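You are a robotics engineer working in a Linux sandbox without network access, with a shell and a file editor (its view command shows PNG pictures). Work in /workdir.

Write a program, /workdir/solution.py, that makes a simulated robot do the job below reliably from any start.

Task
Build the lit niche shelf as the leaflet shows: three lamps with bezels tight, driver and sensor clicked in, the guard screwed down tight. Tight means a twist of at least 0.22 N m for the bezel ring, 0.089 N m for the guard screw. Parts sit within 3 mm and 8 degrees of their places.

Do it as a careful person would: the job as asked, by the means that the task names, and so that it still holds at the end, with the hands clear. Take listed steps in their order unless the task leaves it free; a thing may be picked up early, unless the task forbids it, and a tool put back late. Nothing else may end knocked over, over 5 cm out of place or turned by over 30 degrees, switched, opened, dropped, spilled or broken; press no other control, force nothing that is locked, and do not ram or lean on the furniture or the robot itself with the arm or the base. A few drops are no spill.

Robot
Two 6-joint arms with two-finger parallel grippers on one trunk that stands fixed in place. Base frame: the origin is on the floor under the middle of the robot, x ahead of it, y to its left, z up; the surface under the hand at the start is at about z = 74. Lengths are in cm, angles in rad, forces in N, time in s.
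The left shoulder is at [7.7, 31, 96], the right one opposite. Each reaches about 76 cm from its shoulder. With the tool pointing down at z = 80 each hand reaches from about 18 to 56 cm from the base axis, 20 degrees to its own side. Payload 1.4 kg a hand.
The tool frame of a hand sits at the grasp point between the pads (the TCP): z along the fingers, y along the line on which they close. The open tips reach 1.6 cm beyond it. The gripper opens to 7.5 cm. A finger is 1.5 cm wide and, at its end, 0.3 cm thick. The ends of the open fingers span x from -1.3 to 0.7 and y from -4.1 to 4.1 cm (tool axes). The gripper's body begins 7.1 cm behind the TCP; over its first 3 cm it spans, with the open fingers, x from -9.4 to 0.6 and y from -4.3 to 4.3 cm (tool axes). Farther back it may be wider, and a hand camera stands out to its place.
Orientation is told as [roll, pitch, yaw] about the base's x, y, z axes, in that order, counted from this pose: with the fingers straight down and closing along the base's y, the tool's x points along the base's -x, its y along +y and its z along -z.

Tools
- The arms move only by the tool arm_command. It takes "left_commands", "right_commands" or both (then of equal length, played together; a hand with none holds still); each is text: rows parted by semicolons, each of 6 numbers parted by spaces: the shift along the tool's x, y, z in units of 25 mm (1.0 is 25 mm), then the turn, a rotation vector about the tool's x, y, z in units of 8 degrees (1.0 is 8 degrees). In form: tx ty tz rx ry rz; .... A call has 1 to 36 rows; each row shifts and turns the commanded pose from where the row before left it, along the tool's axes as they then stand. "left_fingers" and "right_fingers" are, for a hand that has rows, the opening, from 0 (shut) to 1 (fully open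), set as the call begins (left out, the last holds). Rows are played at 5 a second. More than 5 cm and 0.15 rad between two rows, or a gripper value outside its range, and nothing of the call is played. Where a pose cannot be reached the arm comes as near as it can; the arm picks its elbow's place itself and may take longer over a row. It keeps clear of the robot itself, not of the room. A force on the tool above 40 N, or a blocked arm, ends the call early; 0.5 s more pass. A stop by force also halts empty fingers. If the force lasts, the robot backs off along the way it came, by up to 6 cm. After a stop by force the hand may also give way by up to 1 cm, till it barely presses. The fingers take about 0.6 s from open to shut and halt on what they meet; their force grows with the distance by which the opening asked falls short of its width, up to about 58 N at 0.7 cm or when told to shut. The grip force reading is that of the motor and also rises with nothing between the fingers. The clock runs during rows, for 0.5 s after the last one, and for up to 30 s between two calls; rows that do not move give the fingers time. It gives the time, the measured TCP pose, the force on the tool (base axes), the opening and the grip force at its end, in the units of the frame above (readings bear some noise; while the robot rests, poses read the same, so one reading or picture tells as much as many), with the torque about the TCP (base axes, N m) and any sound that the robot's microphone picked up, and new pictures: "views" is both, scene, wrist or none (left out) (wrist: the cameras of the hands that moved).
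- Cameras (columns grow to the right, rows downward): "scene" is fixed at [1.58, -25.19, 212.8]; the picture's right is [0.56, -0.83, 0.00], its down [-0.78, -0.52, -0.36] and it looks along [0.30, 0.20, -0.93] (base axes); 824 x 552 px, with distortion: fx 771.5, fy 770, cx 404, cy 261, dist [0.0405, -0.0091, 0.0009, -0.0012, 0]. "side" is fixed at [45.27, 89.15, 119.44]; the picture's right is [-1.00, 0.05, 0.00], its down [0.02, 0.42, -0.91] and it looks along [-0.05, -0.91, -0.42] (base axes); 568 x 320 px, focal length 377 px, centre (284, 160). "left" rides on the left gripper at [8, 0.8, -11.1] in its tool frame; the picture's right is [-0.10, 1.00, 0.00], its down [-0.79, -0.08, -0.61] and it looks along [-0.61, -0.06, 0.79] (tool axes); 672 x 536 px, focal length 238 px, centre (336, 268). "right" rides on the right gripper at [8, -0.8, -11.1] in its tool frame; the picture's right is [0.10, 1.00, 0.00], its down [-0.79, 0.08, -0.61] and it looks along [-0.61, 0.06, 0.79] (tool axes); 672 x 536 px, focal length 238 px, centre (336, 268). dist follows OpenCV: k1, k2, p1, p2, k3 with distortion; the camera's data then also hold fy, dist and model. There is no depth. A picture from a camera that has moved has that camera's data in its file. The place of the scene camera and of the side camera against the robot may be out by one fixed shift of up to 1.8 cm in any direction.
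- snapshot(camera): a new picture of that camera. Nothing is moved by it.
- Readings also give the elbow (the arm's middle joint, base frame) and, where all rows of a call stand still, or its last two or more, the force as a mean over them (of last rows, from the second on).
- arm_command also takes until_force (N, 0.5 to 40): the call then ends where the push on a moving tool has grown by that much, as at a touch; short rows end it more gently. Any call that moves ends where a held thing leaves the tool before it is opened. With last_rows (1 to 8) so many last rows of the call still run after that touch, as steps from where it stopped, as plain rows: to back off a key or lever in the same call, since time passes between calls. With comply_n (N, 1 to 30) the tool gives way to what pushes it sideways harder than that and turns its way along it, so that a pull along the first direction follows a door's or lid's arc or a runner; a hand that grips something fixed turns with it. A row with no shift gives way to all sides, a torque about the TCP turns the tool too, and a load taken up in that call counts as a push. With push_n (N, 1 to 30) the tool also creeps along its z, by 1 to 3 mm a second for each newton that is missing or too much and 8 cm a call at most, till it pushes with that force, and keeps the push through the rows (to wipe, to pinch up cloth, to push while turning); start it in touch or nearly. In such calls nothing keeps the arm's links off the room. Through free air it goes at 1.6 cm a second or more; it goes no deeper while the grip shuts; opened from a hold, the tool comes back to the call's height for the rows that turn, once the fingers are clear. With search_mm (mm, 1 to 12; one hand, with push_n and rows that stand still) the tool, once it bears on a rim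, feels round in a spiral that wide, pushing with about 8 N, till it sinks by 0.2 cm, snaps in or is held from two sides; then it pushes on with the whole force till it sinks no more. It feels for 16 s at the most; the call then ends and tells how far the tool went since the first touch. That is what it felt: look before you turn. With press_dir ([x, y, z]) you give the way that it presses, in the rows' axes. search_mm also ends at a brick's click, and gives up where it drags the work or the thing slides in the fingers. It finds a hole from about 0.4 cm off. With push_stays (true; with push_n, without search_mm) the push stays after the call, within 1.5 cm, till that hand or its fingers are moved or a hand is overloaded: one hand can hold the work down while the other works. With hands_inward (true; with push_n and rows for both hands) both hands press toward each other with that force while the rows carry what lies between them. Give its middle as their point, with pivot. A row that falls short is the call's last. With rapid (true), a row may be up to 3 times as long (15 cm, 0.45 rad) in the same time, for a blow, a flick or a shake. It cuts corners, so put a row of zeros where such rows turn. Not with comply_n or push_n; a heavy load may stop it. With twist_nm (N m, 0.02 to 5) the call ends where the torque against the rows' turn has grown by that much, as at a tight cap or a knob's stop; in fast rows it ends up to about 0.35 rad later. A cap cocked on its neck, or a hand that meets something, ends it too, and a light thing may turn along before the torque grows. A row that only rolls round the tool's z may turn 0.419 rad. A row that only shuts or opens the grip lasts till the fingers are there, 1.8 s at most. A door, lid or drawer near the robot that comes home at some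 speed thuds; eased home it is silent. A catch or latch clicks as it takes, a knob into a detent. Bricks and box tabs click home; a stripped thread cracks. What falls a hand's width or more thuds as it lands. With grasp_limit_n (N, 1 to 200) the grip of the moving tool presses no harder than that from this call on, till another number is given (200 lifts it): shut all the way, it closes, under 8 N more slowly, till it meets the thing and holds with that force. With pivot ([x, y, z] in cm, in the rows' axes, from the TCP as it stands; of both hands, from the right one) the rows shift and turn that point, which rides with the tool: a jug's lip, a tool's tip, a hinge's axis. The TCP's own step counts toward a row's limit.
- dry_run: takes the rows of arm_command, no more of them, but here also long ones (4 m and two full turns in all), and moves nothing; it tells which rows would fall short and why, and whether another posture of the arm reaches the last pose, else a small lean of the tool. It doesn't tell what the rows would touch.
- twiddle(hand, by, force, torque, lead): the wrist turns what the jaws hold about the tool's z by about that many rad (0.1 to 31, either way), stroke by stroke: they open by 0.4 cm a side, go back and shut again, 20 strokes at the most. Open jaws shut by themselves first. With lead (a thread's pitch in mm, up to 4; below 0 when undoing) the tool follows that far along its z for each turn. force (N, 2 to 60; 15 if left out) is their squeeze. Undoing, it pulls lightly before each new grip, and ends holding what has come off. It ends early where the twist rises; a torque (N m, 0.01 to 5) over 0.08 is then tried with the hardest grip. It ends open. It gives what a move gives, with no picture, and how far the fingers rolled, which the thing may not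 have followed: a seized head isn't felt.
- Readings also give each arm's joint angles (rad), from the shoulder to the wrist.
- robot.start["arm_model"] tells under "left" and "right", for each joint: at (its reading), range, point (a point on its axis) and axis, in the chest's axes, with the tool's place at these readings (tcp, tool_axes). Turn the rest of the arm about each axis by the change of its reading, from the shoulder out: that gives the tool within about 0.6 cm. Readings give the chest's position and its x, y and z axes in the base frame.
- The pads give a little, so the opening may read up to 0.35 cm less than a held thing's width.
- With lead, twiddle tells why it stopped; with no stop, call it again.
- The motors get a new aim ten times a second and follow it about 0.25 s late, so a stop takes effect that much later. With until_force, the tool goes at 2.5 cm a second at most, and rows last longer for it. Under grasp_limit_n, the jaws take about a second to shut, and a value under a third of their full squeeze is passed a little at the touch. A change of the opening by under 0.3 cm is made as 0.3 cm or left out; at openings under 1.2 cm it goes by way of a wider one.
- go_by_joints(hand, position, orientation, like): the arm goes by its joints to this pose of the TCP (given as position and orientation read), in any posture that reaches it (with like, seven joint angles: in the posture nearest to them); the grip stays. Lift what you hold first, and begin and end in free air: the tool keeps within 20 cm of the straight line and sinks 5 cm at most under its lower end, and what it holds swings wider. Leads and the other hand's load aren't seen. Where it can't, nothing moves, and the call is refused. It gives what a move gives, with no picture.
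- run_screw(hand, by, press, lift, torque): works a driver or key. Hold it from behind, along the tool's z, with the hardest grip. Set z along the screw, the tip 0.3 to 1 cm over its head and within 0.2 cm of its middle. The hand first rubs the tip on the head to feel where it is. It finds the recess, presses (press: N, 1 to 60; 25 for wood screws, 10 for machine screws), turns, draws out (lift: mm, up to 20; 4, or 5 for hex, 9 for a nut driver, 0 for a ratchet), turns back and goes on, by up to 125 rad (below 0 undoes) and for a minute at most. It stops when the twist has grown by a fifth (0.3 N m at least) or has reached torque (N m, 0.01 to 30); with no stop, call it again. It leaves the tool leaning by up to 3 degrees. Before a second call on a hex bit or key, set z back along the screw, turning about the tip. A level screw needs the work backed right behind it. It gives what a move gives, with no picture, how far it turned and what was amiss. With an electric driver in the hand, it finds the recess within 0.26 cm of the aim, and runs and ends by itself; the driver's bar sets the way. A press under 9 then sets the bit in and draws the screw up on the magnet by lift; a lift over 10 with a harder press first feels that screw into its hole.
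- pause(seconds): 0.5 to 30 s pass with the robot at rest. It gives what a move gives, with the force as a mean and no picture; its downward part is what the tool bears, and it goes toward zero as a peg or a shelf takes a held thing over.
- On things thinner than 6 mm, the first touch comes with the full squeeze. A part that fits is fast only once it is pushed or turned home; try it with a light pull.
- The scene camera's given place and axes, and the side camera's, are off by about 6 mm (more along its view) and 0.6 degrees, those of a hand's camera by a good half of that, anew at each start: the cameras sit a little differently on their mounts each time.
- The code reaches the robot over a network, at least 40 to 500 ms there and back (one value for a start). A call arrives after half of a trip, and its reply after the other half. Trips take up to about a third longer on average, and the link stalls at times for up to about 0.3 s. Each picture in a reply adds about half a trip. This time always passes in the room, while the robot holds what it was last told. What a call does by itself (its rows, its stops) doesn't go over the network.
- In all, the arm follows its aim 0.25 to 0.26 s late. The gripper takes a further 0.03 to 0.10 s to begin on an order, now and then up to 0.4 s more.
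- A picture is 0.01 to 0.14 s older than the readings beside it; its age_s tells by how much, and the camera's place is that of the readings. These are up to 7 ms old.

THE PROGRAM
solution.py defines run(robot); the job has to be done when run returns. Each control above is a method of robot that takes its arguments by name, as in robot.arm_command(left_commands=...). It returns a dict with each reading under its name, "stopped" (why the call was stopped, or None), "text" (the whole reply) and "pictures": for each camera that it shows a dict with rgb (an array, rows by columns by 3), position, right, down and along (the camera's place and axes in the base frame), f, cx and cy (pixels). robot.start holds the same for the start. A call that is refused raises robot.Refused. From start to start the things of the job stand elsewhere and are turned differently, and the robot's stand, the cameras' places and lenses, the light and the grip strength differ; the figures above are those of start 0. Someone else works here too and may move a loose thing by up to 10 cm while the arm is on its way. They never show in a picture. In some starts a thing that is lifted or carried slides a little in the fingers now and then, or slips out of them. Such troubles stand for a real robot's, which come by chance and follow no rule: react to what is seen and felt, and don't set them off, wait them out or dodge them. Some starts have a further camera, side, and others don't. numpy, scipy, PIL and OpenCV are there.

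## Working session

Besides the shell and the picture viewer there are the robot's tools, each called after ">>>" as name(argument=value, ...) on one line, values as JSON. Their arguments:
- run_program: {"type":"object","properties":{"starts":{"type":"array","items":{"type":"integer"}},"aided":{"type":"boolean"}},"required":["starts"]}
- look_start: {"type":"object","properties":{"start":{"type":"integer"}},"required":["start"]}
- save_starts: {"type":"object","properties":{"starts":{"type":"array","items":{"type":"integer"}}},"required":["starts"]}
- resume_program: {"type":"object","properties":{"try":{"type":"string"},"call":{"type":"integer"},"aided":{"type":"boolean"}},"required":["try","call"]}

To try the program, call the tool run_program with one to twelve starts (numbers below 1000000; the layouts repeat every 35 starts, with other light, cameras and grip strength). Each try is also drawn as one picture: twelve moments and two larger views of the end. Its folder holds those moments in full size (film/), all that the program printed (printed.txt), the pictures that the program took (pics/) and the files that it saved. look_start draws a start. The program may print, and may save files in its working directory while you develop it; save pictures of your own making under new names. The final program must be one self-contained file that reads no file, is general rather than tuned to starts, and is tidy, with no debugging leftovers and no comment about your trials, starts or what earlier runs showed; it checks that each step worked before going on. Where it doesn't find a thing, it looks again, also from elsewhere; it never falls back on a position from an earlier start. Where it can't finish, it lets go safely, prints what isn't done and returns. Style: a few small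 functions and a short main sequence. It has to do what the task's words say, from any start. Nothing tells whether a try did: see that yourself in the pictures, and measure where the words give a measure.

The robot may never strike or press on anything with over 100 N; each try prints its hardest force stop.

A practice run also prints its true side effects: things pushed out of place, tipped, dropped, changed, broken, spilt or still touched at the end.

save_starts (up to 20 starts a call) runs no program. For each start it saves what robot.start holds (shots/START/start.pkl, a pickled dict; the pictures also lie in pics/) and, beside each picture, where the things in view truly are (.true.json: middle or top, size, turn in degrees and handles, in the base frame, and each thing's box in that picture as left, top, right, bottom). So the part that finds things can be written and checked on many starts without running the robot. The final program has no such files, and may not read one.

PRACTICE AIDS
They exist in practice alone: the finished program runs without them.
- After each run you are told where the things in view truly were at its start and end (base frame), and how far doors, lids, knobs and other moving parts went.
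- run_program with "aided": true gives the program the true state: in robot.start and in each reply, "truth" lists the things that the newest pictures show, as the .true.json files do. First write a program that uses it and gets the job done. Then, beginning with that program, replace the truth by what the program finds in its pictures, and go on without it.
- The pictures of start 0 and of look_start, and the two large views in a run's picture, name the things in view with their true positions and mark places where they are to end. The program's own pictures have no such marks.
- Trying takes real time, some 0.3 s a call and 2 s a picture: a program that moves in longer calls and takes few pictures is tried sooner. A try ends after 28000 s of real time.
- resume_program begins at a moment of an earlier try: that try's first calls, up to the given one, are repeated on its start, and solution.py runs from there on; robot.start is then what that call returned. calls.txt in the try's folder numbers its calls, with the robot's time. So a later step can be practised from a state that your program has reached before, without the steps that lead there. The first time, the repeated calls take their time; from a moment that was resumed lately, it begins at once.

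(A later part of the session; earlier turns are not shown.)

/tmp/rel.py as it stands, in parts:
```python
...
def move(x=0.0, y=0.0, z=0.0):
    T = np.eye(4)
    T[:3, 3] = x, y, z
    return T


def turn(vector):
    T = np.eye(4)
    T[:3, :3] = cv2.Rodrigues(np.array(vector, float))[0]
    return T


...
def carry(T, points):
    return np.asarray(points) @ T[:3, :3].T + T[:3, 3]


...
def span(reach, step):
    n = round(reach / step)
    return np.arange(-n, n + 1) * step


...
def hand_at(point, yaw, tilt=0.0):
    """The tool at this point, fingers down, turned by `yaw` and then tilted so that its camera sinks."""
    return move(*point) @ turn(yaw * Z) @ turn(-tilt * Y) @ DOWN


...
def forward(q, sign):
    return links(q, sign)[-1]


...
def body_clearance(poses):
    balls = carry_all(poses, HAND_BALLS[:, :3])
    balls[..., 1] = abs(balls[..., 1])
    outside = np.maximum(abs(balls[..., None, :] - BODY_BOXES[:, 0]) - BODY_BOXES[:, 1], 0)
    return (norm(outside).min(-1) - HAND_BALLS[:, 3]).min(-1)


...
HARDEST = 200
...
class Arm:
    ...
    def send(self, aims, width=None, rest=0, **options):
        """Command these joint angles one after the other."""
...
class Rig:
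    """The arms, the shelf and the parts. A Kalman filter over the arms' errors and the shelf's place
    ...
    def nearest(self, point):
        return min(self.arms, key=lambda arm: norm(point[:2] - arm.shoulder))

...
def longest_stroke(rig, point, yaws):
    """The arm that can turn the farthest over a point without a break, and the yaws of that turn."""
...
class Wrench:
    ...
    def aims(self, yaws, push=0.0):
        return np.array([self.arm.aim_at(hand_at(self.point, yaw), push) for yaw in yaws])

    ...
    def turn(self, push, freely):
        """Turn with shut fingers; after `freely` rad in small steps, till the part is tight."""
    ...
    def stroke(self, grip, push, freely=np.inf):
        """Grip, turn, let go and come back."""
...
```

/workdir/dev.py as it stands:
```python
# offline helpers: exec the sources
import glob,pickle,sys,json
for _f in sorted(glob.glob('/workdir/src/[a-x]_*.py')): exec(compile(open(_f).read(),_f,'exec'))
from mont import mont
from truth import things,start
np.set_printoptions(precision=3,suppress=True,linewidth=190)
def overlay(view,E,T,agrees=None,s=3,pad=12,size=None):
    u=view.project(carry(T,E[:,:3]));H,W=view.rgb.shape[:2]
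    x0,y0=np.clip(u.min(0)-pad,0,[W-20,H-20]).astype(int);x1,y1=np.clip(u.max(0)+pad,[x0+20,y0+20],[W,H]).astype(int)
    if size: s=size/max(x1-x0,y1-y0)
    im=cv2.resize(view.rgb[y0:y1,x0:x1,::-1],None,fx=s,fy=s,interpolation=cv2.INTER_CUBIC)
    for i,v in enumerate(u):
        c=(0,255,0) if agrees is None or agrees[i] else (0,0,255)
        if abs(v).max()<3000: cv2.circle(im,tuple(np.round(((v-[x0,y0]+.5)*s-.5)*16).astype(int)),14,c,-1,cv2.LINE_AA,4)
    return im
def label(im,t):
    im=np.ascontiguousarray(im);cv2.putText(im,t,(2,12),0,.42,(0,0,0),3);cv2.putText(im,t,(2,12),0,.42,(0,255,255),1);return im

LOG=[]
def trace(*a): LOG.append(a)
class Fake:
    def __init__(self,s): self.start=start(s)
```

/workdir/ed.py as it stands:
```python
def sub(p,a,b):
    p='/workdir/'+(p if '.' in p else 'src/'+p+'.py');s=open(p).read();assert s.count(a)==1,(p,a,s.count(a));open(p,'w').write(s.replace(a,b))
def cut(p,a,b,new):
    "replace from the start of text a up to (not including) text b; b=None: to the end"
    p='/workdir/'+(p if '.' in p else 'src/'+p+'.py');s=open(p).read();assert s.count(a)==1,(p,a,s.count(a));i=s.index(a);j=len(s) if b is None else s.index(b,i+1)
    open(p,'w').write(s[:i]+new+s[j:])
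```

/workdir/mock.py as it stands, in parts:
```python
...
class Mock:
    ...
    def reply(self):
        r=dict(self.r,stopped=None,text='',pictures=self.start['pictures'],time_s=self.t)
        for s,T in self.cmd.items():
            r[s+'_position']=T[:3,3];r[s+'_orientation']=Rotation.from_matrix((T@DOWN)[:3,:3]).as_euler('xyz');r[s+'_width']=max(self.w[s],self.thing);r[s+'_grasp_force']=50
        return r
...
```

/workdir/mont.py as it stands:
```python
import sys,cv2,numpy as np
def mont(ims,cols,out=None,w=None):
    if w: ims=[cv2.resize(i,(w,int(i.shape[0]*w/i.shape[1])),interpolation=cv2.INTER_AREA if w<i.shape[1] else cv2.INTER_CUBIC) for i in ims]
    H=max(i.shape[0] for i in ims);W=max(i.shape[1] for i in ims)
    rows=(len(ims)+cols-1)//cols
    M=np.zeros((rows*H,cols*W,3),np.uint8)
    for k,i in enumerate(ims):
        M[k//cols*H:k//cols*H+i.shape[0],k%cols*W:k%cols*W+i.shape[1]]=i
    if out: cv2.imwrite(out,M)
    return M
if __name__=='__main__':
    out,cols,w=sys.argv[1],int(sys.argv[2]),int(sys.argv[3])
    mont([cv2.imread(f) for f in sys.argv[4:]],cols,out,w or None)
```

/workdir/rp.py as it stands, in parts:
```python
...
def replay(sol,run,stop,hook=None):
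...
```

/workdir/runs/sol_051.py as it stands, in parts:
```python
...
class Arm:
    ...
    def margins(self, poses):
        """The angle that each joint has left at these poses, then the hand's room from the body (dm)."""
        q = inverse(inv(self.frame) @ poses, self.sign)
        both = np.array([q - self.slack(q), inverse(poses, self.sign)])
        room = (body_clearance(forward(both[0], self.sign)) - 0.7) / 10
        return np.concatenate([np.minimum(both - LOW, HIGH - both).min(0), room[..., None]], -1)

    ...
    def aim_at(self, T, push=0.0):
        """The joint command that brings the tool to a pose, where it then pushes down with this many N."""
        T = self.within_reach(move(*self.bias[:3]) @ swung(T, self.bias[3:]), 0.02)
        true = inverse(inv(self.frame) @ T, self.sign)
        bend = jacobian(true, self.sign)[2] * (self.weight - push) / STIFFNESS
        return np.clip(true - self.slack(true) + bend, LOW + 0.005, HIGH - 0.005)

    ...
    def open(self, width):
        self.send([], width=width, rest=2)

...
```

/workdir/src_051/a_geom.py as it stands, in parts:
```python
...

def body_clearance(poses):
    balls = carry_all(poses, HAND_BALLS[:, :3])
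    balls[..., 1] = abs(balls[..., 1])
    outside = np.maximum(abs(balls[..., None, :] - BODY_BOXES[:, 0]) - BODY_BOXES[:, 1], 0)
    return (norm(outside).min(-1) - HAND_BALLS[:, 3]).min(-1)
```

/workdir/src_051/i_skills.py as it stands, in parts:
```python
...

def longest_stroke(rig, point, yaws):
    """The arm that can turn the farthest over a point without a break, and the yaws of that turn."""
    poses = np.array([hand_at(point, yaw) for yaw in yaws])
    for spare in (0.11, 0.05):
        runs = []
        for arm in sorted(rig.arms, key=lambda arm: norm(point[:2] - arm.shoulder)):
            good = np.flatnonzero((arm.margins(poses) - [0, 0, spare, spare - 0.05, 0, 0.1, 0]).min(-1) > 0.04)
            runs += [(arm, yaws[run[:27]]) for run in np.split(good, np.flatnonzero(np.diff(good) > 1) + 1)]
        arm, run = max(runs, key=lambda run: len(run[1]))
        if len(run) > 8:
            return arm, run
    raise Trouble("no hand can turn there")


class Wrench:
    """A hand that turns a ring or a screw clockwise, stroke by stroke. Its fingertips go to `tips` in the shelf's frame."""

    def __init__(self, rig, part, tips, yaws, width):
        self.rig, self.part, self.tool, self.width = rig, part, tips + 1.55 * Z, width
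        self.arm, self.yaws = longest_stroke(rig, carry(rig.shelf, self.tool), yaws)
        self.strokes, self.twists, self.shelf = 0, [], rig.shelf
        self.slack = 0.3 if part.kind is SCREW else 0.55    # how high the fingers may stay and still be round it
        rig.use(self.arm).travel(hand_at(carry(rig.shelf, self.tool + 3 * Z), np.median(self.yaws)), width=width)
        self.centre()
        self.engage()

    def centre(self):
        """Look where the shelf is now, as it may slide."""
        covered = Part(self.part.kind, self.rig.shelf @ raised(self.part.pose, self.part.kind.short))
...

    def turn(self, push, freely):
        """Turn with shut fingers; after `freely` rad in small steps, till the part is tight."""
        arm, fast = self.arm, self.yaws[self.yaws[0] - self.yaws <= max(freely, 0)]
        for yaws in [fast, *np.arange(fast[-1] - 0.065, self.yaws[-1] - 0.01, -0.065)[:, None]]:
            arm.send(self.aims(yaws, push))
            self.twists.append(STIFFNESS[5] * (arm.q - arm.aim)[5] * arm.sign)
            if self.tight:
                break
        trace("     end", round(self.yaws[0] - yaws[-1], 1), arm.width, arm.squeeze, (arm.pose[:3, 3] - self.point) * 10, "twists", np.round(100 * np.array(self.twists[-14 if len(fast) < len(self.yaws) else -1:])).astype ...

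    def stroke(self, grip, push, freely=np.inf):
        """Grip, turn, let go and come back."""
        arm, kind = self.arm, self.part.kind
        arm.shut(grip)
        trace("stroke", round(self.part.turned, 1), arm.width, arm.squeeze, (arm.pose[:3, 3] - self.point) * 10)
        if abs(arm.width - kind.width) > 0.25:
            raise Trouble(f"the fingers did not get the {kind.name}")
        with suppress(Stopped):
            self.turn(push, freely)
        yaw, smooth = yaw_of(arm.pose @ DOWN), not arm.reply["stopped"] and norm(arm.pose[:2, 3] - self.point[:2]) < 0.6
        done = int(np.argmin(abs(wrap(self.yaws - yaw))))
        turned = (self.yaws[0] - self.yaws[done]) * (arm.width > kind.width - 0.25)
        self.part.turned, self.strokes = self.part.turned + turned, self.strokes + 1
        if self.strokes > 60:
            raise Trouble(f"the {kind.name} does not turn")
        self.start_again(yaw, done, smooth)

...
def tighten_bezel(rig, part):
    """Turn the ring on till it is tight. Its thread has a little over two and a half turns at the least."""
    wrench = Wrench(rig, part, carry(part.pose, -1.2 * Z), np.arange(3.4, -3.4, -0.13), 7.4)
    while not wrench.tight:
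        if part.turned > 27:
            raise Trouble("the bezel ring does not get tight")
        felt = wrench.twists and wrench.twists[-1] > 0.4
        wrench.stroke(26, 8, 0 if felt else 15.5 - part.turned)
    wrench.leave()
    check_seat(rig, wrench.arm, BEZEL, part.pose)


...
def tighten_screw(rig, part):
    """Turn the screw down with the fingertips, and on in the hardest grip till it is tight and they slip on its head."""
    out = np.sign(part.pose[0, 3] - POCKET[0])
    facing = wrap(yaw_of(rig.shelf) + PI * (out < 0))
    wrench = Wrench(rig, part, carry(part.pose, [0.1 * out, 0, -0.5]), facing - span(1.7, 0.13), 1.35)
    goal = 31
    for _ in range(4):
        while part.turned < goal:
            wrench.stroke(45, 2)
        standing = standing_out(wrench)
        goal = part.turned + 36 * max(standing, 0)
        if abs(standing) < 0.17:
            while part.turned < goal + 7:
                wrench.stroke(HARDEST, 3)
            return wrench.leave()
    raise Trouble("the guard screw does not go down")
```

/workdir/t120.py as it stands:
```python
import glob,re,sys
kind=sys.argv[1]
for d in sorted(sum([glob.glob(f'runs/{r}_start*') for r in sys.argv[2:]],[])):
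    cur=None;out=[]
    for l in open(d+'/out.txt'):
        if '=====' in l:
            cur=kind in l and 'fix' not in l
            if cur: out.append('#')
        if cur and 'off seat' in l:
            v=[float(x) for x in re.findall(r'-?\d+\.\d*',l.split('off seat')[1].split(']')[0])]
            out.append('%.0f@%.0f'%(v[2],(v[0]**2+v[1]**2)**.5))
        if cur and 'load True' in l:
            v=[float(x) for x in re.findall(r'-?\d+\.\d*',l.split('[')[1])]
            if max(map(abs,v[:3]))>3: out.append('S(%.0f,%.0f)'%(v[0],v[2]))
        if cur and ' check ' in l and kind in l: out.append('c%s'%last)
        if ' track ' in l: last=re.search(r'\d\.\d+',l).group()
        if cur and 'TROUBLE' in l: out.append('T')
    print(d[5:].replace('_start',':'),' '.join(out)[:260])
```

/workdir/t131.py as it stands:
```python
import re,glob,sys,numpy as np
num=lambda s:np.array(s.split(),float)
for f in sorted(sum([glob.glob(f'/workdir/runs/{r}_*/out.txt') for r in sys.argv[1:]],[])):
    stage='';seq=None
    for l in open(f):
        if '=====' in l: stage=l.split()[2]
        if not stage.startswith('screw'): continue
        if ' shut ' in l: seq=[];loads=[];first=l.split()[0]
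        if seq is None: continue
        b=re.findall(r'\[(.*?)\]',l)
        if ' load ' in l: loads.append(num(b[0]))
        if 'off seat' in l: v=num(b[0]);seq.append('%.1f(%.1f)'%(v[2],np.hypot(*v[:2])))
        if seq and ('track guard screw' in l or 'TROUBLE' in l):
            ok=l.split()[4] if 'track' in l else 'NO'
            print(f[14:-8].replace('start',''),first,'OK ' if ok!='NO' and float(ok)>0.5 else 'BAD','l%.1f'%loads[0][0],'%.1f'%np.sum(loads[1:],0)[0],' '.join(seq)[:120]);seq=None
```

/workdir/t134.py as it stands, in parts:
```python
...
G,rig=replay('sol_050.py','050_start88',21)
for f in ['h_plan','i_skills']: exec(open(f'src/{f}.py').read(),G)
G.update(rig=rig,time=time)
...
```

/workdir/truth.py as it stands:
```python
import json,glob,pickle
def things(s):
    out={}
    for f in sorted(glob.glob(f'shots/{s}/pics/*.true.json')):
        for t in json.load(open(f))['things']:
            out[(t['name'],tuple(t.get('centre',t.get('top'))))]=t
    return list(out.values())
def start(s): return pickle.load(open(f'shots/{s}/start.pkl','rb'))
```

```bash
cd /workdir && sed -n '/^def body_clearance/,/^def /p' src/a_geom.py; grep -c "would meet" runs/05*/out.txt runs/04[89]*/out.txt | grep -v ":0"; cat > t135.py <<'E'
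from rp import *
W=[]
def hook(G):
    init=G['Wrench'].__init__
    def new(self,*a): W.append(self); init(self,*a)
    G['Wrench'].__init__=new
G,rig=replay('sol_051.py','051_start86',561,hook)
w=W[-1];arm=w.arm
pickle.dump(dict(state=rig.state,point=w.point,yaws=w.yaws,bias=arm.bias),open('/tmp/rp/w86.pkl','wb'))
np.set_printoptions(precision=2,suppress=True,linewidth=200)
print(w.point,w.yaws[[0,-1]],arm.bias,arm.frame[:3,3])
for y in w.yaws[:8]:
    T=G['hand_at'](w.point,y);q=arm.aim_at(T,8);C=G['forward'](q,arm.sign)
    print(round(y,2),arm.margins(T),C[:3,3],round(G['body_clearance'](C),2),round(G['body_clearance'](G['forward'](arm.aim_at(T),arm.sign)),2))
print(arm.reply['text'][:1500])
E
python3 t135.py
```

```text
def body_clearance(poses):
    balls = carry_all(poses, HAND_BALLS[:, :3])
    balls[..., 1] = abs(balls[..., 1])
    outside = np.maximum(abs(balls[..., None, :] - BODY_BOXES[:, 0]) - BODY_BOXES[:, 1], 0)
    return (norm(outside).min(-1) - HAND_BALLS[:, 3]).min(-1)
runs/051_start86/out.txt:272
[28.17 -2.92 79.88] [ 2.62 -0.76] [-0.02 -0.01 -0.05 -0.    0.   -0.  ] [ 1.86  0.36 -0.55]
2.62 [1.55 1.56 1.07 0.86 1.53 0.45 0.04] [26.44 -3.59 78.67] 0.09 1.11
2.49 [1.55 1.55 1.1  0.85 1.53 0.58 0.07] [26.48 -3.46 78.67] 0.43 1.4
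2.36 [1.55 1.53 1.12 0.84 1.53 0.71 0.11] [26.53 -3.34 78.66] 0.83 1.73
2.23 [1.56 1.51 1.15 0.83 1.53 0.83 0.14] [26.59 -3.22 78.66] 1.28 2.12
2.1 [1.56 1.5  1.18 0.81 1.53 0.96 0.19] [26.66 -3.11 78.65] 1.78 2.55
1.97 [1.57 1.48 1.2  0.8  1.53 1.08 0.23] [26.74 -3.01 78.65] 2.31 3.02
1.84 [1.58 1.47 1.23 0.79 1.53 1.2  0.28] [26.82 -2.92 78.64] 2.87 3.51
1.71 [1.59 1.45 1.25 0.78 1.53 1.32 0.33] [26.9  -2.84 78.63] 3.45 4.03
time_s: 1287.0
left_position: [22.53, 50.0, 92.22]
left_orientation: [-0.019, -0.01, 0.847]
left_contact_force: [0.2, 0.9, -0.1]
left_mean force: [-0.13, 0.4, -0.3]
left_ft_torque: [0.03, -0.04, -0.03]
left_width: 7.42
left_grasp_force: 0.0
left_joint angles: [-0.887, 0.136, 0.0, 1.909, 1.087, 1.552, -0.04]
left_elbow: [9.48, 34.31, 122.21]
right_position: [27.63, -2.7, 80.22]
right_orientation: [-0.017, 0.005, 2.571]
right_contact_force: [-0.2, 0.5, 0.6]
right_mean force: [-0.29, -0.89, 0.26]
right_ft_torque: [-0.03, 0.03, -0.02]
right_width: 5.6
right_grasp_force: 24.0
right_joint angles: [1.03, 0.476, 0.0, 1.983, 0.665, 1.576, -1.541]
right_elbow: [13.3, -17.89, 119.49]
right joints allow a turn about the tool's z of: [3.84, -0.349]
chest position: [0.01, 0.0, 95.99]
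chest axes: [[1.0, 0.0, 0.0], [0.0, 1.0, 0.0], [0.0, 0.0, 1.0]]
```

```bash
cd /workdir && for s in 41 90 94 95 97 98 99 100 101 102 103; do echo -n "$s: "; grep -h "standing" runs/051_start$s/out.txt | awk '{printf "%.1f ", $3-$4}'; echo -n " | clicks "; grep -h "press .*True" runs/051_start$s/out.txt | awk '{printf "%s ", $3}'; echo; done; grep -h "press .*True" runs/04[89]*/out.txt runs/050*/out.txt | awk '{print $3}' | sort -n | uniq -c | tr '\n' ';'; ls runs/051_start41 | grep -v "^p[0-9]" ; ls runs/051_start41/film; ls runs/051_start41/pics | tail -3
```

```text
41: 1.1 1.1  | clicks 21 26 
90: 0.8 1.3  | clicks 26 38 
94: 1.1 1.6  | clicks 30 26 
95: 1.4 1.3  | clicks 21 26 
97: 0.3 1.5  | clicks 26 26 
98: 0.8 1.5  | clicks 21 34 
99: 0.7 1.2  | clicks 15 34 
100: 1.3 1.8 -0.2  | clicks 21 30 
101: 0.2 1.8 0.0  | clicks 26 38 
102: 1.0 1.5  | clicks 21 30 
103: 1.1 0.8  | clicks 26 21 
      3 15;     16 21;     18 26;     11 30;      1 34;      1 38;      2 41;calls.txt
film
film.png
out.txt
pics
printed.txt
solution.py
tape.pkl
00_0s.png
01_96s.png
02_258s.png
03_578s.png
04_827s.png
05_1162s.png
06_1552s.png
07_1785s.png
08_1975s.png
09_2219s.png
10_2729s.png
11_3254s.png
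995_right.png
997_right.json
997_right.png
```

View /workdir/runs/051_start94/film.png

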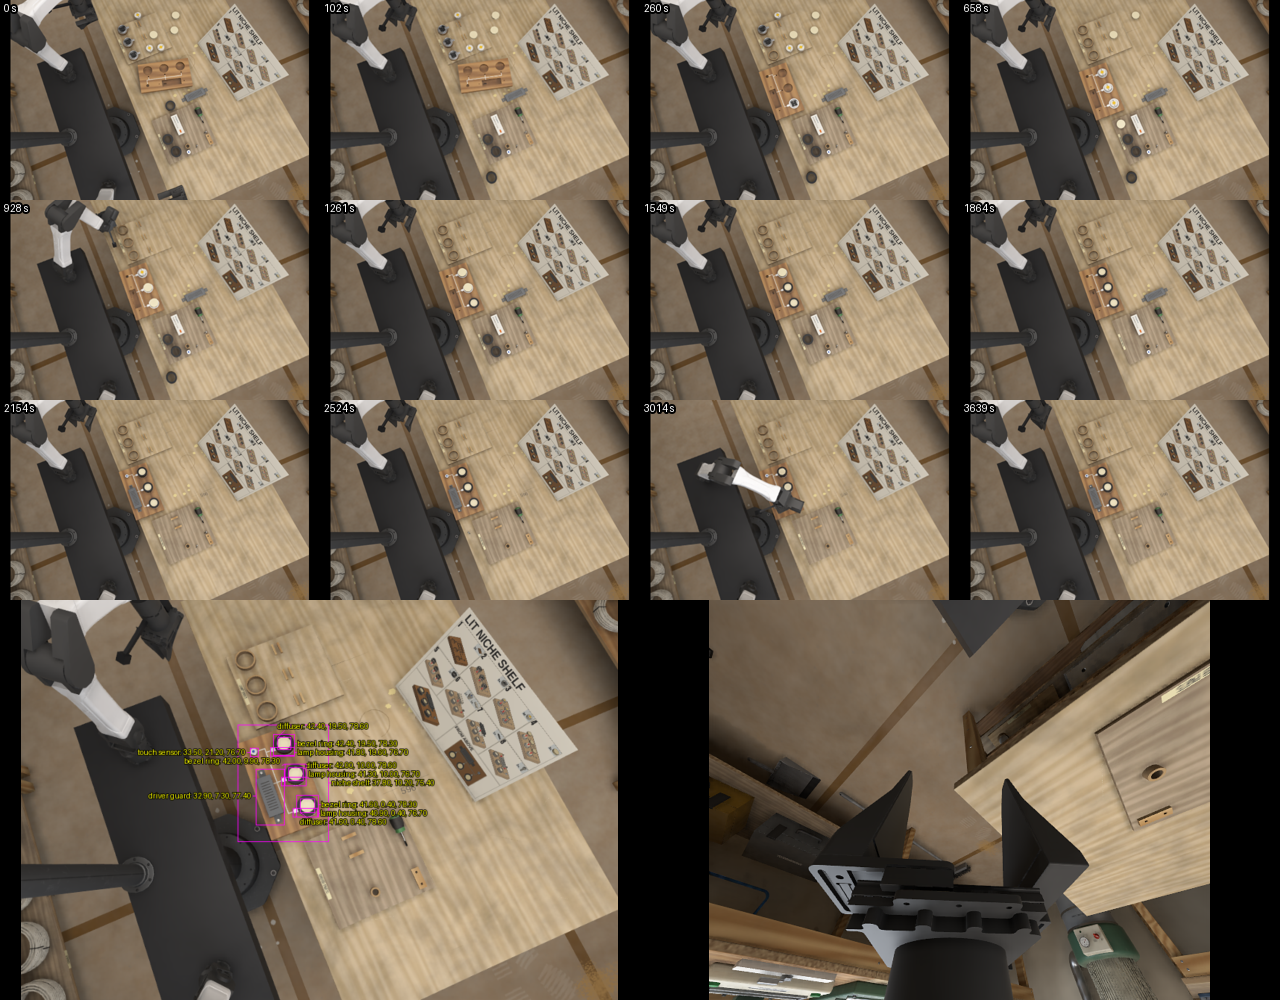

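```bash
cd /workdir && cat > t136.py <<'E'
import re,glob,sys
for f in sorted(sum([glob.glob(f'/workdir/runs/{r}_*/out.txt') for r in sys.argv[1:]],[])):
    on=False;seq=[]
    for l in open(f):
        if '=====' in l: on='fix-screw' in l; seq=[]
        if not on: continue
        if ' stroke ' in l: sq=float(l.split()[4])
        if ' end ' in l and 'twists' in l: seq.append(re.findall(r'-?\d+',l.split('twists')[1])[-1]+('*' if sq>50 else ''))
        if 'standing' in l: seq.append('|')
        if '##' in l: print(f[14:-8].replace('start',''),' '.join(seq),'sq',sq)
E
python3 t136.py 051
```

```text
051_100 10 25 20 21 18 13 16 20 36 28 12 21 19 20 20 16 18 23 11 21 | 12* 17* 11* 13* 20* 20* 26* 21* sq 57.2
051_100 12 35 22 36 9 9 11 8 8 11 11 15 11 11 12 | 8 8 14 17 | 21* 23* 20* 18* sq 57.1
051_101 21* 20 26 15 18 7 17 19 14 15 13 | 10* 20* 15* sq 51.7
051_101 12 12 30 37 14 11 15 9 12 11 | 10 8 18 | 16* 20* 7* sq 52.0
051_102 21 7 14 9 13 14 8 19 12 17 10 12 14 11 | 15* 15* 24* 26* 26* sq 59.8
051_102 13 10 12 14 13 8 10 6 14 8 11 13 9 6 2 | 4* 10* 12* 9* 9* 18* 20* sq 59.6
051_103 23 29 10 31 44 34 18 32 25 20 22 22 17 21 23 13 16 17 21 12 | 8* 18* 16* 12* 22* 20* 27* 27* sq 59.8
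051_103 13 12 13 15 8 12 15 12 11 12 12 | 11* 16* 20* 19* sq 60.0
051_41 24 16 16 30 17 13 15 15 12 7 11 | 7* 17* 18* 15* sq 60.2
051_41 24 15 21 25 14 13 12 12 13 13 9 12 13 13 14 7 6 9 5 9 | 12* 12* 5* 24* 21* 17* 16* sq 59.4
051_90 21 24 21 15 17 22 17 14 19 19 20 11 | 12* 14* 24* 27* sq 60.2
051_90 15* 17 18 14 17 11 11 19 24 17 20 13 14 12 10 10 14 16 9 11 13 11 | 5* 9* 16* 12* 26* 27* 17* 17* 22* sq 60.3
051_94 30 17 16 19 23 22 14 20 17 23 15 | 11* 8* 27* 22* sq 57.8
051_94 19 15 21 26 30 25 23 26 26 25 27 14 14 12 16 17 12 15 17 10 | 13* 15* 11* 9* 21* 22* 20* 19* 18* sq 57.7
051_95 24 20 21 23 9 12 14 13 17 13 9 12 13 12 7 13 12 15 11 9 | 14* 14* 6* 5* 15* 16* 21* 22* sq 52.0
051_95 17 16 20 22 6 19 8 5 11 11 8 | 9* 10* 18* 18* 20* sq 51.4
051_97 10 16 31 14 25 11 19 19 13 16 8 | 12* 16* 14* sq 52.8
051_97 16 12 17 6 8 17 12 5 20 23 23 22 22 17 13 12 8 15 11 10 10 11 | 8* 11* 17* 11* 15* 16* 20* 20* 16* sq 52.4
051_98 31 12 23 16 15 11 18 14 14 9 | 7* 20* 21* 13* sq 58.2
051_98 21 16 13 12 13 11 14 9 14 9 | 11* 12* 20* 18* sq 57.5
051_99 9 14 16 11 18 15 13 13 19 16 17 14 16 14 13 | 9* 12* 18* 19* 21* sq 58.7
051_99 18 8 13 29 18 23 17 11 10 15 12 7 10 8 12 12 12 11 9 10 12 7 | 14* 12* 5* 11* 24* 20* 15* 20* 15* sq 58.4
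```

```bash
cd /workdir && python3 t120.py sensor 051 | cut -c1-200; python3 t120.py module 051 | cut -c1-200; python3 t131.py 051 | cut -c1-170
```

```text
051:100 # 7@1 7@1 -4@1 -4@1 c0.9
051:101 # 12@2 12@1 12@1 12@1 11@1 12@1 12@1 12@2 12@1 12@1 11@2 12@1 T -2@0 -2@1 c0.92
051:102 # 0@1 0@1 c0.98
051:103 # 5@1 5@1 5@2 5@1 4@3 6@2 5@1 6@1 5@2 6@1 5@2 6@1 T 6@2 6@1 6@2 6@0 6@3 6@1 -2@1 -2@2 c1.0
051:41 # T -2@3 -1@2 c0.88
051:86 
051:90 # T -1@1 0@0 c0.92
051:94 # 1@2 2@0 c0.9
051:95 # 1@2 1@1 c0.94
051:97 # 1@3 1@3 c0.88
051:98 # 1@1 0@0 c1.0
051:99 # -1@1 -1@1 c0.98
051:100 # S(2,-7) 11@3 11@6 12@2 11@3 5@3 5@3 c0.88 # 5@1 5@0 c0.97 # S(1,-4) 6@0 3@2 c0.98
051:101 # S(-2,-4) 6@1 2@1 c0.9 # 4@1 4@1 c0.92 # S(-1,-7) 6@0 6@3 7@1 6@2 c0.93 T c0.89 4@1 4@0 c0.95
051:102 # 6@2 2@0 c0.91 # S(-4,0) 4@0 5@1 c0.85 T 4@1 4@0 c0.93 # 4@1 4@0 c0.93
051:103 # 5@1 5@2 c0.93 # S(-2,-6) 6@1 6@2 c0.95 # 5@2 5@2 c0.94
051:41 # S(-1,-5) 5@1 5@1 c0.9 # 3@1 4@1 c0.81 # S(-3,-6) 6@0 6@2 c0.82
051:86 # 5@0 5@1 c0.97 # 4@1 5@1 c0.92 # 4@1 4@1 c0.93
051:90 # S(0,-5) 4@0 4@1 c0.92 # 4@1 5@1 c0.9 # S(0,-5) 4@1 5@1 c0.82
051:94 # 5@0 5@1 c0.92 # 5@0 5@1 c0.93 # 6@2 1@1 c0.94
051:95 # 5@0 5@0 c0.98 # 6@0 1@1 c0.94 # 5@1 5@1 c1.0
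051:97 # 5@1 2@2 c0.93 # 5@1 5@1 c0.91 # S(0,-6) 4@0 4@1 c0.97
051:98 # 5@1 2@1 c0.97 # 5@1 5@1 c0.98 # 4@1 5@1 c0.98
051:99 # S(-1,-5) 6@1 6@0 c0.98 # 4@1 5@1 c0.9 # S(-3,0) 5@0 4@2 c0.85 T c0.95 4@1 5@0 c0.98
051_100 898 OK  l0.2 0.1 5.1(6.5) 2.2(0.1)
051_100 936 BAD l0.5 -2.2 1.9(4.7) 0.6(3.0) 0.6(1.5) -1.9(0.5)
051_101 1103 OK  l0.5 0.1 1.8(4.7) -0.8(0.1)
051_101 1163 OK  l1.6 0.4 -0.0(4.0) -2.4(0.5)
051_102 914 OK  l0.6 -0.1 2.8(4.8) 2.2(1.6) -0.2(0.5)
051_102 999 OK  l0.5 0.1 3.6(5.0) 1.1(0.6)
051_103 1016 OK  l-0.6 0.3 0.8(6.0) -2.1(0.3)
051_103 1054 OK  l1.0 -0.5 -0.4(4.4) -0.6(1.0) -1.3(0.6) -3.6(0.7)
051_41 886 OK  l1.0 0.1 -0.1(4.8) -2.5(0.7)
051_41 952 OK  l0.7 -0.1 1.8(4.7) -0.6(0.1)
051_90 1043 BAD l0.3 -5.5 -0.0(4.2) -0.5(1.2) -0.2(0.5) 0.1(1.4) 0.0(1.6) 0.2(1.7) -2.3(3.9)
051_90 1113 OK  l0.4 0.6 1.0(5.3) -1.3(0.2)
051_90 1230 OK  l0.8 0.0 3.7(4.4) 1.1(0.3)
051_94 991 OK  l0.3 0.1 3.0(5.3) 0.9(0.6)
051_94 1083 OK  l1.2 0.0 2.4(3.6) -0.2(0.7)
051_95 939 OK  l0.7 0.0 2.0(3.9) 0.0(0.4)
051_95 1020 OK  l0.7 -0.3 3.1(5.7) 0.7(0.1)
051_97 876 OK  l0.5 0.3 3.9(5.5) 1.3(0.4)
051_97 935 OK  l1.1 0.0 0.2(4.5) -2.2(0.3)
051_98 885 OK  l0.4 0.0 3.6(5.8) 1.0(0.2)
051_98 951 OK  l1.4 0.0 -0.5(4.9) -3.8(0.2)
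051_99 894 OK  l0.1 0.0 2.5(4.9) -0.2(0.5)
051_99 973 OK  l1.2 0.1 1.0(4.7) -1.5(0.4)
```

```bash
cd /workdir && cat > e3.py <<'E'
from ed import *
sub('i_skills','''def longest_stroke(rig, point, yaws):
    """The arm that can turn the farthest over a point without a break, and the yaws of that turn."""
    poses = np.array([hand_at(point, yaw) for yaw in yaws])
''','''def longest_stroke(rig, point, yaws, push):
    """The arm that can turn the farthest over a point without a break, and the yaws of that turn."""
    poses = np.array([hand_at(point, yaw) for yaw in yaws])
    room = 0.014 * push + 0.03 * min(rig.troubles, 3)   # to push, the arm is commanded nearer to the body
''')
sub('i_skills','[0, 0, spare, spare - 0.05, 0, 0.1, 0]','[0, 0, spare, spare - 0.05, 0, 0.1, room]')
sub('i_skills','''    """A hand that turns a ring or a screw clockwise, stroke by stroke. Its fingertips go to `tips` in the shelf's frame."""

    def __init__(self, rig, part, tips, yaws, width):
        self.rig, self.part, self.tool, self.width = rig, part, tips + 1.55 * Z, width
        self.arm, self.yaws = longest_stroke(rig, carry(rig.shelf, self.tool), yaws)
''','''    """A hand that turns a ring or a screw clockwise, stroke by stroke, and pushes it down meanwhile.

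    Its fingertips go to `tips` in the shelf's frame.
    """

    def __init__(self, rig, part, tips, yaws, width, push):
        self.rig, self.part, self.tool, self.width, self.push = rig, part, tips + 1.55 * Z, width, push
        self.arm, self.yaws = longest_stroke(rig, carry(rig.shelf, self.tool), yaws, push)
''')
sub('i_skills','def turn(self, push, freely):','def turn(self, freely):')
sub('i_skills','arm.send(self.aims(yaws, push))','arm.send(self.aims(yaws, self.push))')
sub('i_skills','def stroke(self, grip, push, freely=np.inf):','def stroke(self, grip, freely=np.inf):')
sub('i_skills','self.turn(push, freely)','self.turn(freely)')
sub('i_skills','np.arange(3.4, -3.4, -0.13), 7.4)','np.arange(3.4, -3.4, -0.13), 7.4, 8)')
sub('i_skills','wrench.stroke(26, 8, 0 if','wrench.stroke(26, 0 if')
sub('i_skills','facing - span(1.7, 0.13), 1.35)','facing - span(1.7, 0.13), 1.35, 2)')
sub('i_skills','wrench.stroke(45, 2)','wrench.stroke(45)')
sub('i_skills','''            while part.turned < goal + 7:
                wrench.stroke(HARDEST, 3)
''','''            wrench.push = 3
            while part.turned < goal + 9.5:
                wrench.stroke(HARDEST)
''')
E
python3 e3.py; cat > t137.py <<'E'
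from dev import *
rig=Rig(Fake(0))
for a in rig.arms: a.frame=move(1.0,0,0)@a.frame
for x in (26.8,29):
 for y in (-6,0,5,10,16,21):
  point=np.array([x,y,78.05]);arm=rig.nearest(point);way=point[:2]-arm.shoulder;out=[]
  for sw in (0,-0.8,0.8,-1.57,1.57):
    T=move(*point)@hand_at(1.55*Z,np.arctan2(way[1],way[0])+sw*arm.sign)
    f=[F for F in range(0,61,2) if body_clearance(forward(arm.aim_at(T,F),arm.sign))>0.8]
    out.append((max(f,default=-1),round(arm.margins(T)[:6].min(),2)))
  print(x,y,arm.side,[(a,float(b)) for a,b in out])
E
python3 t137.py
```

```text
26.8 -6 right [(60, 0.84), (28, 0.86), (24, 0.86), (2, 0.63), (24, 0.61)]
26.8 0 left [(60, 0.73), (20, 0.76), (20, 0.76), (0, 0.61), (18, 0.59)]
26.8 5 left [(60, 0.82), (26, 0.85), (22, 0.85), (0, 0.62), (24, 0.61)]
26.8 10 left [(56, 0.89), (38, 0.91), (26, 0.91), (2, 0.64), (30, 0.62)]
26.8 16 left [(46, 0.81), (56, 0.76), (32, 0.76), (0, 0.64), (40, 0.64)]
26.8 21 left [(44, 0.7), (60, 0.66), (38, 0.66), (2, 0.54), (48, 0.54)]
29 -6 right [(60, 0.8), (60, 0.83), (36, 0.83), (10, 0.62), (48, 0.6)]
29 0 left [(60, 0.69), (52, 0.72), (36, 0.72), (8, 0.6), (42, 0.59)]
29 5 left [(60, 0.79), (60, 0.81), (36, 0.81), (10, 0.62), (48, 0.6)]
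29 10 left [(60, 0.86), (60, 0.88), (38, 0.88), (14, 0.63), (54, 0.62)]
29 16 left [(60, 0.89), (60, 0.84), (46, 0.84), (20, 0.65), (60, 0.64)]
29 21 left [(60, 0.79), (60, 0.74), (58, 0.74), (26, 0.62), (60, 0.62)]
```

```bash
cd /workdir && cat release.py && python3 release.py /tmp/rel.py && awk 'length>125{print FNR": "length}' /tmp/rel.py | wc -l; awk 'length>132{print FNR": "$0}' /tmp/rel.py | cut -c1-170; sed -n 1,60p /tmp/rel.py; grep -n "score" /tmp/rel.py | grep -n "for score, yaw"
```

```text
# release.py [out]: the sources without trace statements
import ast,glob,sys
src=''.join(open(f).read() for f in sorted(glob.glob('/workdir/src/[a-x]_*.py')))
lines=src.split('\n'); drop=set()
for node in ast.walk(ast.parse(src)):
    if isinstance(node,ast.Expr) and isinstance(node.value,ast.Call) and getattr(node.value.func,'id','')=='trace':
        drop|=set(range(node.lineno-1,node.end_lineno))
out='\n'.join(l for i,l in enumerate(lines) if i not in drop)
assert 'trace' not in out
tree=ast.parse(out)
# names that are set but never read
for fn in [n for n in ast.walk(tree) if isinstance(n,ast.FunctionDef)]:
    names=[n for n in ast.walk(fn) if isinstance(n,ast.Name)]
    unused={n.id for n in names if isinstance(n.ctx,ast.Store)}-{n.id for n in names if isinstance(n.ctx,ast.Load)}-{'_'}
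    unused|={a.arg for a in fn.args.args}-{n.id for n in names}-{'self','eye'}
    if unused: print('unused in',fn.name,unused)
import re
for name in set(re.findall(r'^ *(?:def|class) (\w+)|^([A-Z_]+) =',out,re.M)):
    name=name[0] or name[1]
    if len(re.findall(r'\b'+name+r'\b',out))<2 and name!='run' and name[:2]!='__': print('never used:',name)
open(sys.argv[1] if len(sys.argv)>1 else '/workdir/solution.py','w').write(out); print(len(out.split('\n')),'lines; longest',max(map(len,out.split('\n'))))
unused in spots {'score'}
2470 lines; longest 145
24
407:     outlines = [np.r_[on_finger(FINGER_INSIDE[:7] + 0.25 * Y, 0, sign)[::-1], on_finger(FINGER_OUTSIDE[:6], 0, sign)] for sign in (-1, 1)]
1215:                     found.append((score / (3 if surface == SHELF_TOP else 1.5 if surface > TABLE and kind is SCREW else 1), Part(kind, T)))
1503:                    for T, deep, roll, tip in ((before, 0.06, 0.012, 0.04 if any(kind.half) else 0.008), (moved, 0.15, 0.05, 0.02 + 0.08 * tips)))
1574:         holds += [hand_at(-0.95 * Z, yaw, pitch) @ move(0.1, 0, -1.1) for yaw in yaws for pitch in np.radians(np.arange(54, 320, 6))]
1750:         if any(open_corner(rig, guess) for guess in guesses if rig.surface(guess.middle - 1.5 * X) > rig.surface(guess.middle + 1.5 * X)):
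2004:         if (height < snug + 0.09 * (k > 0) and lean < 0.07) or (k > 0 and height < min(rim - 0.5, 0.7) and norm(aside) < 0.7 * snug):
2256:         rig.strays.insert(0, Part(lost.kind, lost.kind.resting(turn(yaw_of(lost.pose) * Z), np.r_[lost.middle[:2], rig.surface(lost.middle)])))
from contextlib import suppress
from copy import copy
from dataclasses import dataclass, field

import cv2
import numpy as np
from scipy.linalg import block_diag
from scipy.spatial.transform import Rotation

TABLE = 74.0
X, Y, Z = np.eye(3)
PI = np.pi


class Trouble(Exception):
    """A step did not work out."""


class Unreachable(Trouble):
    """No hand can get there."""


class Stopped(Trouble):
    """A move ended early."""


MISHAPS = (Trouble, ValueError, IndexError, cv2.error)  # the last three come of pictures that show nothing useful


# ---------------------------------------------------------------- poses (4 x 4, cm and rad)

def move(x=0.0, y=0.0, z=0.0):
    T = np.eye(4)
    T[:3, 3] = x, y, z
    return T


def turn(vector):
    T = np.eye(4)
    T[:3, :3] = cv2.Rodrigues(np.array(vector, float))[0]
    return T


def spin(axis, angle):
    """The turn about an axis for an angle, or the turns for an array of them."""
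    K, a = np.pad(np.cross(np.eye(3), axis), (0, 1)), np.asarray(angle)[..., None, None]
    return np.eye(4) + np.sin(a) * K + (1 - np.cos(a)) * (K @ K)


def inv(T):
    out = np.eye(4)
    out[:3, :3] = T[:3, :3].T
    out[:3, 3] = -T[:3, 3] @ T[:3, :3]
    return out


def step_of(T):
    """Shift and rotation vector of a pose."""
    return np.r_[T[:3, 3], Rotation.from_matrix(T[:3, :3]).as_rotvec()]

17:972:        for score, yaw in zip(scores, yaws):
```

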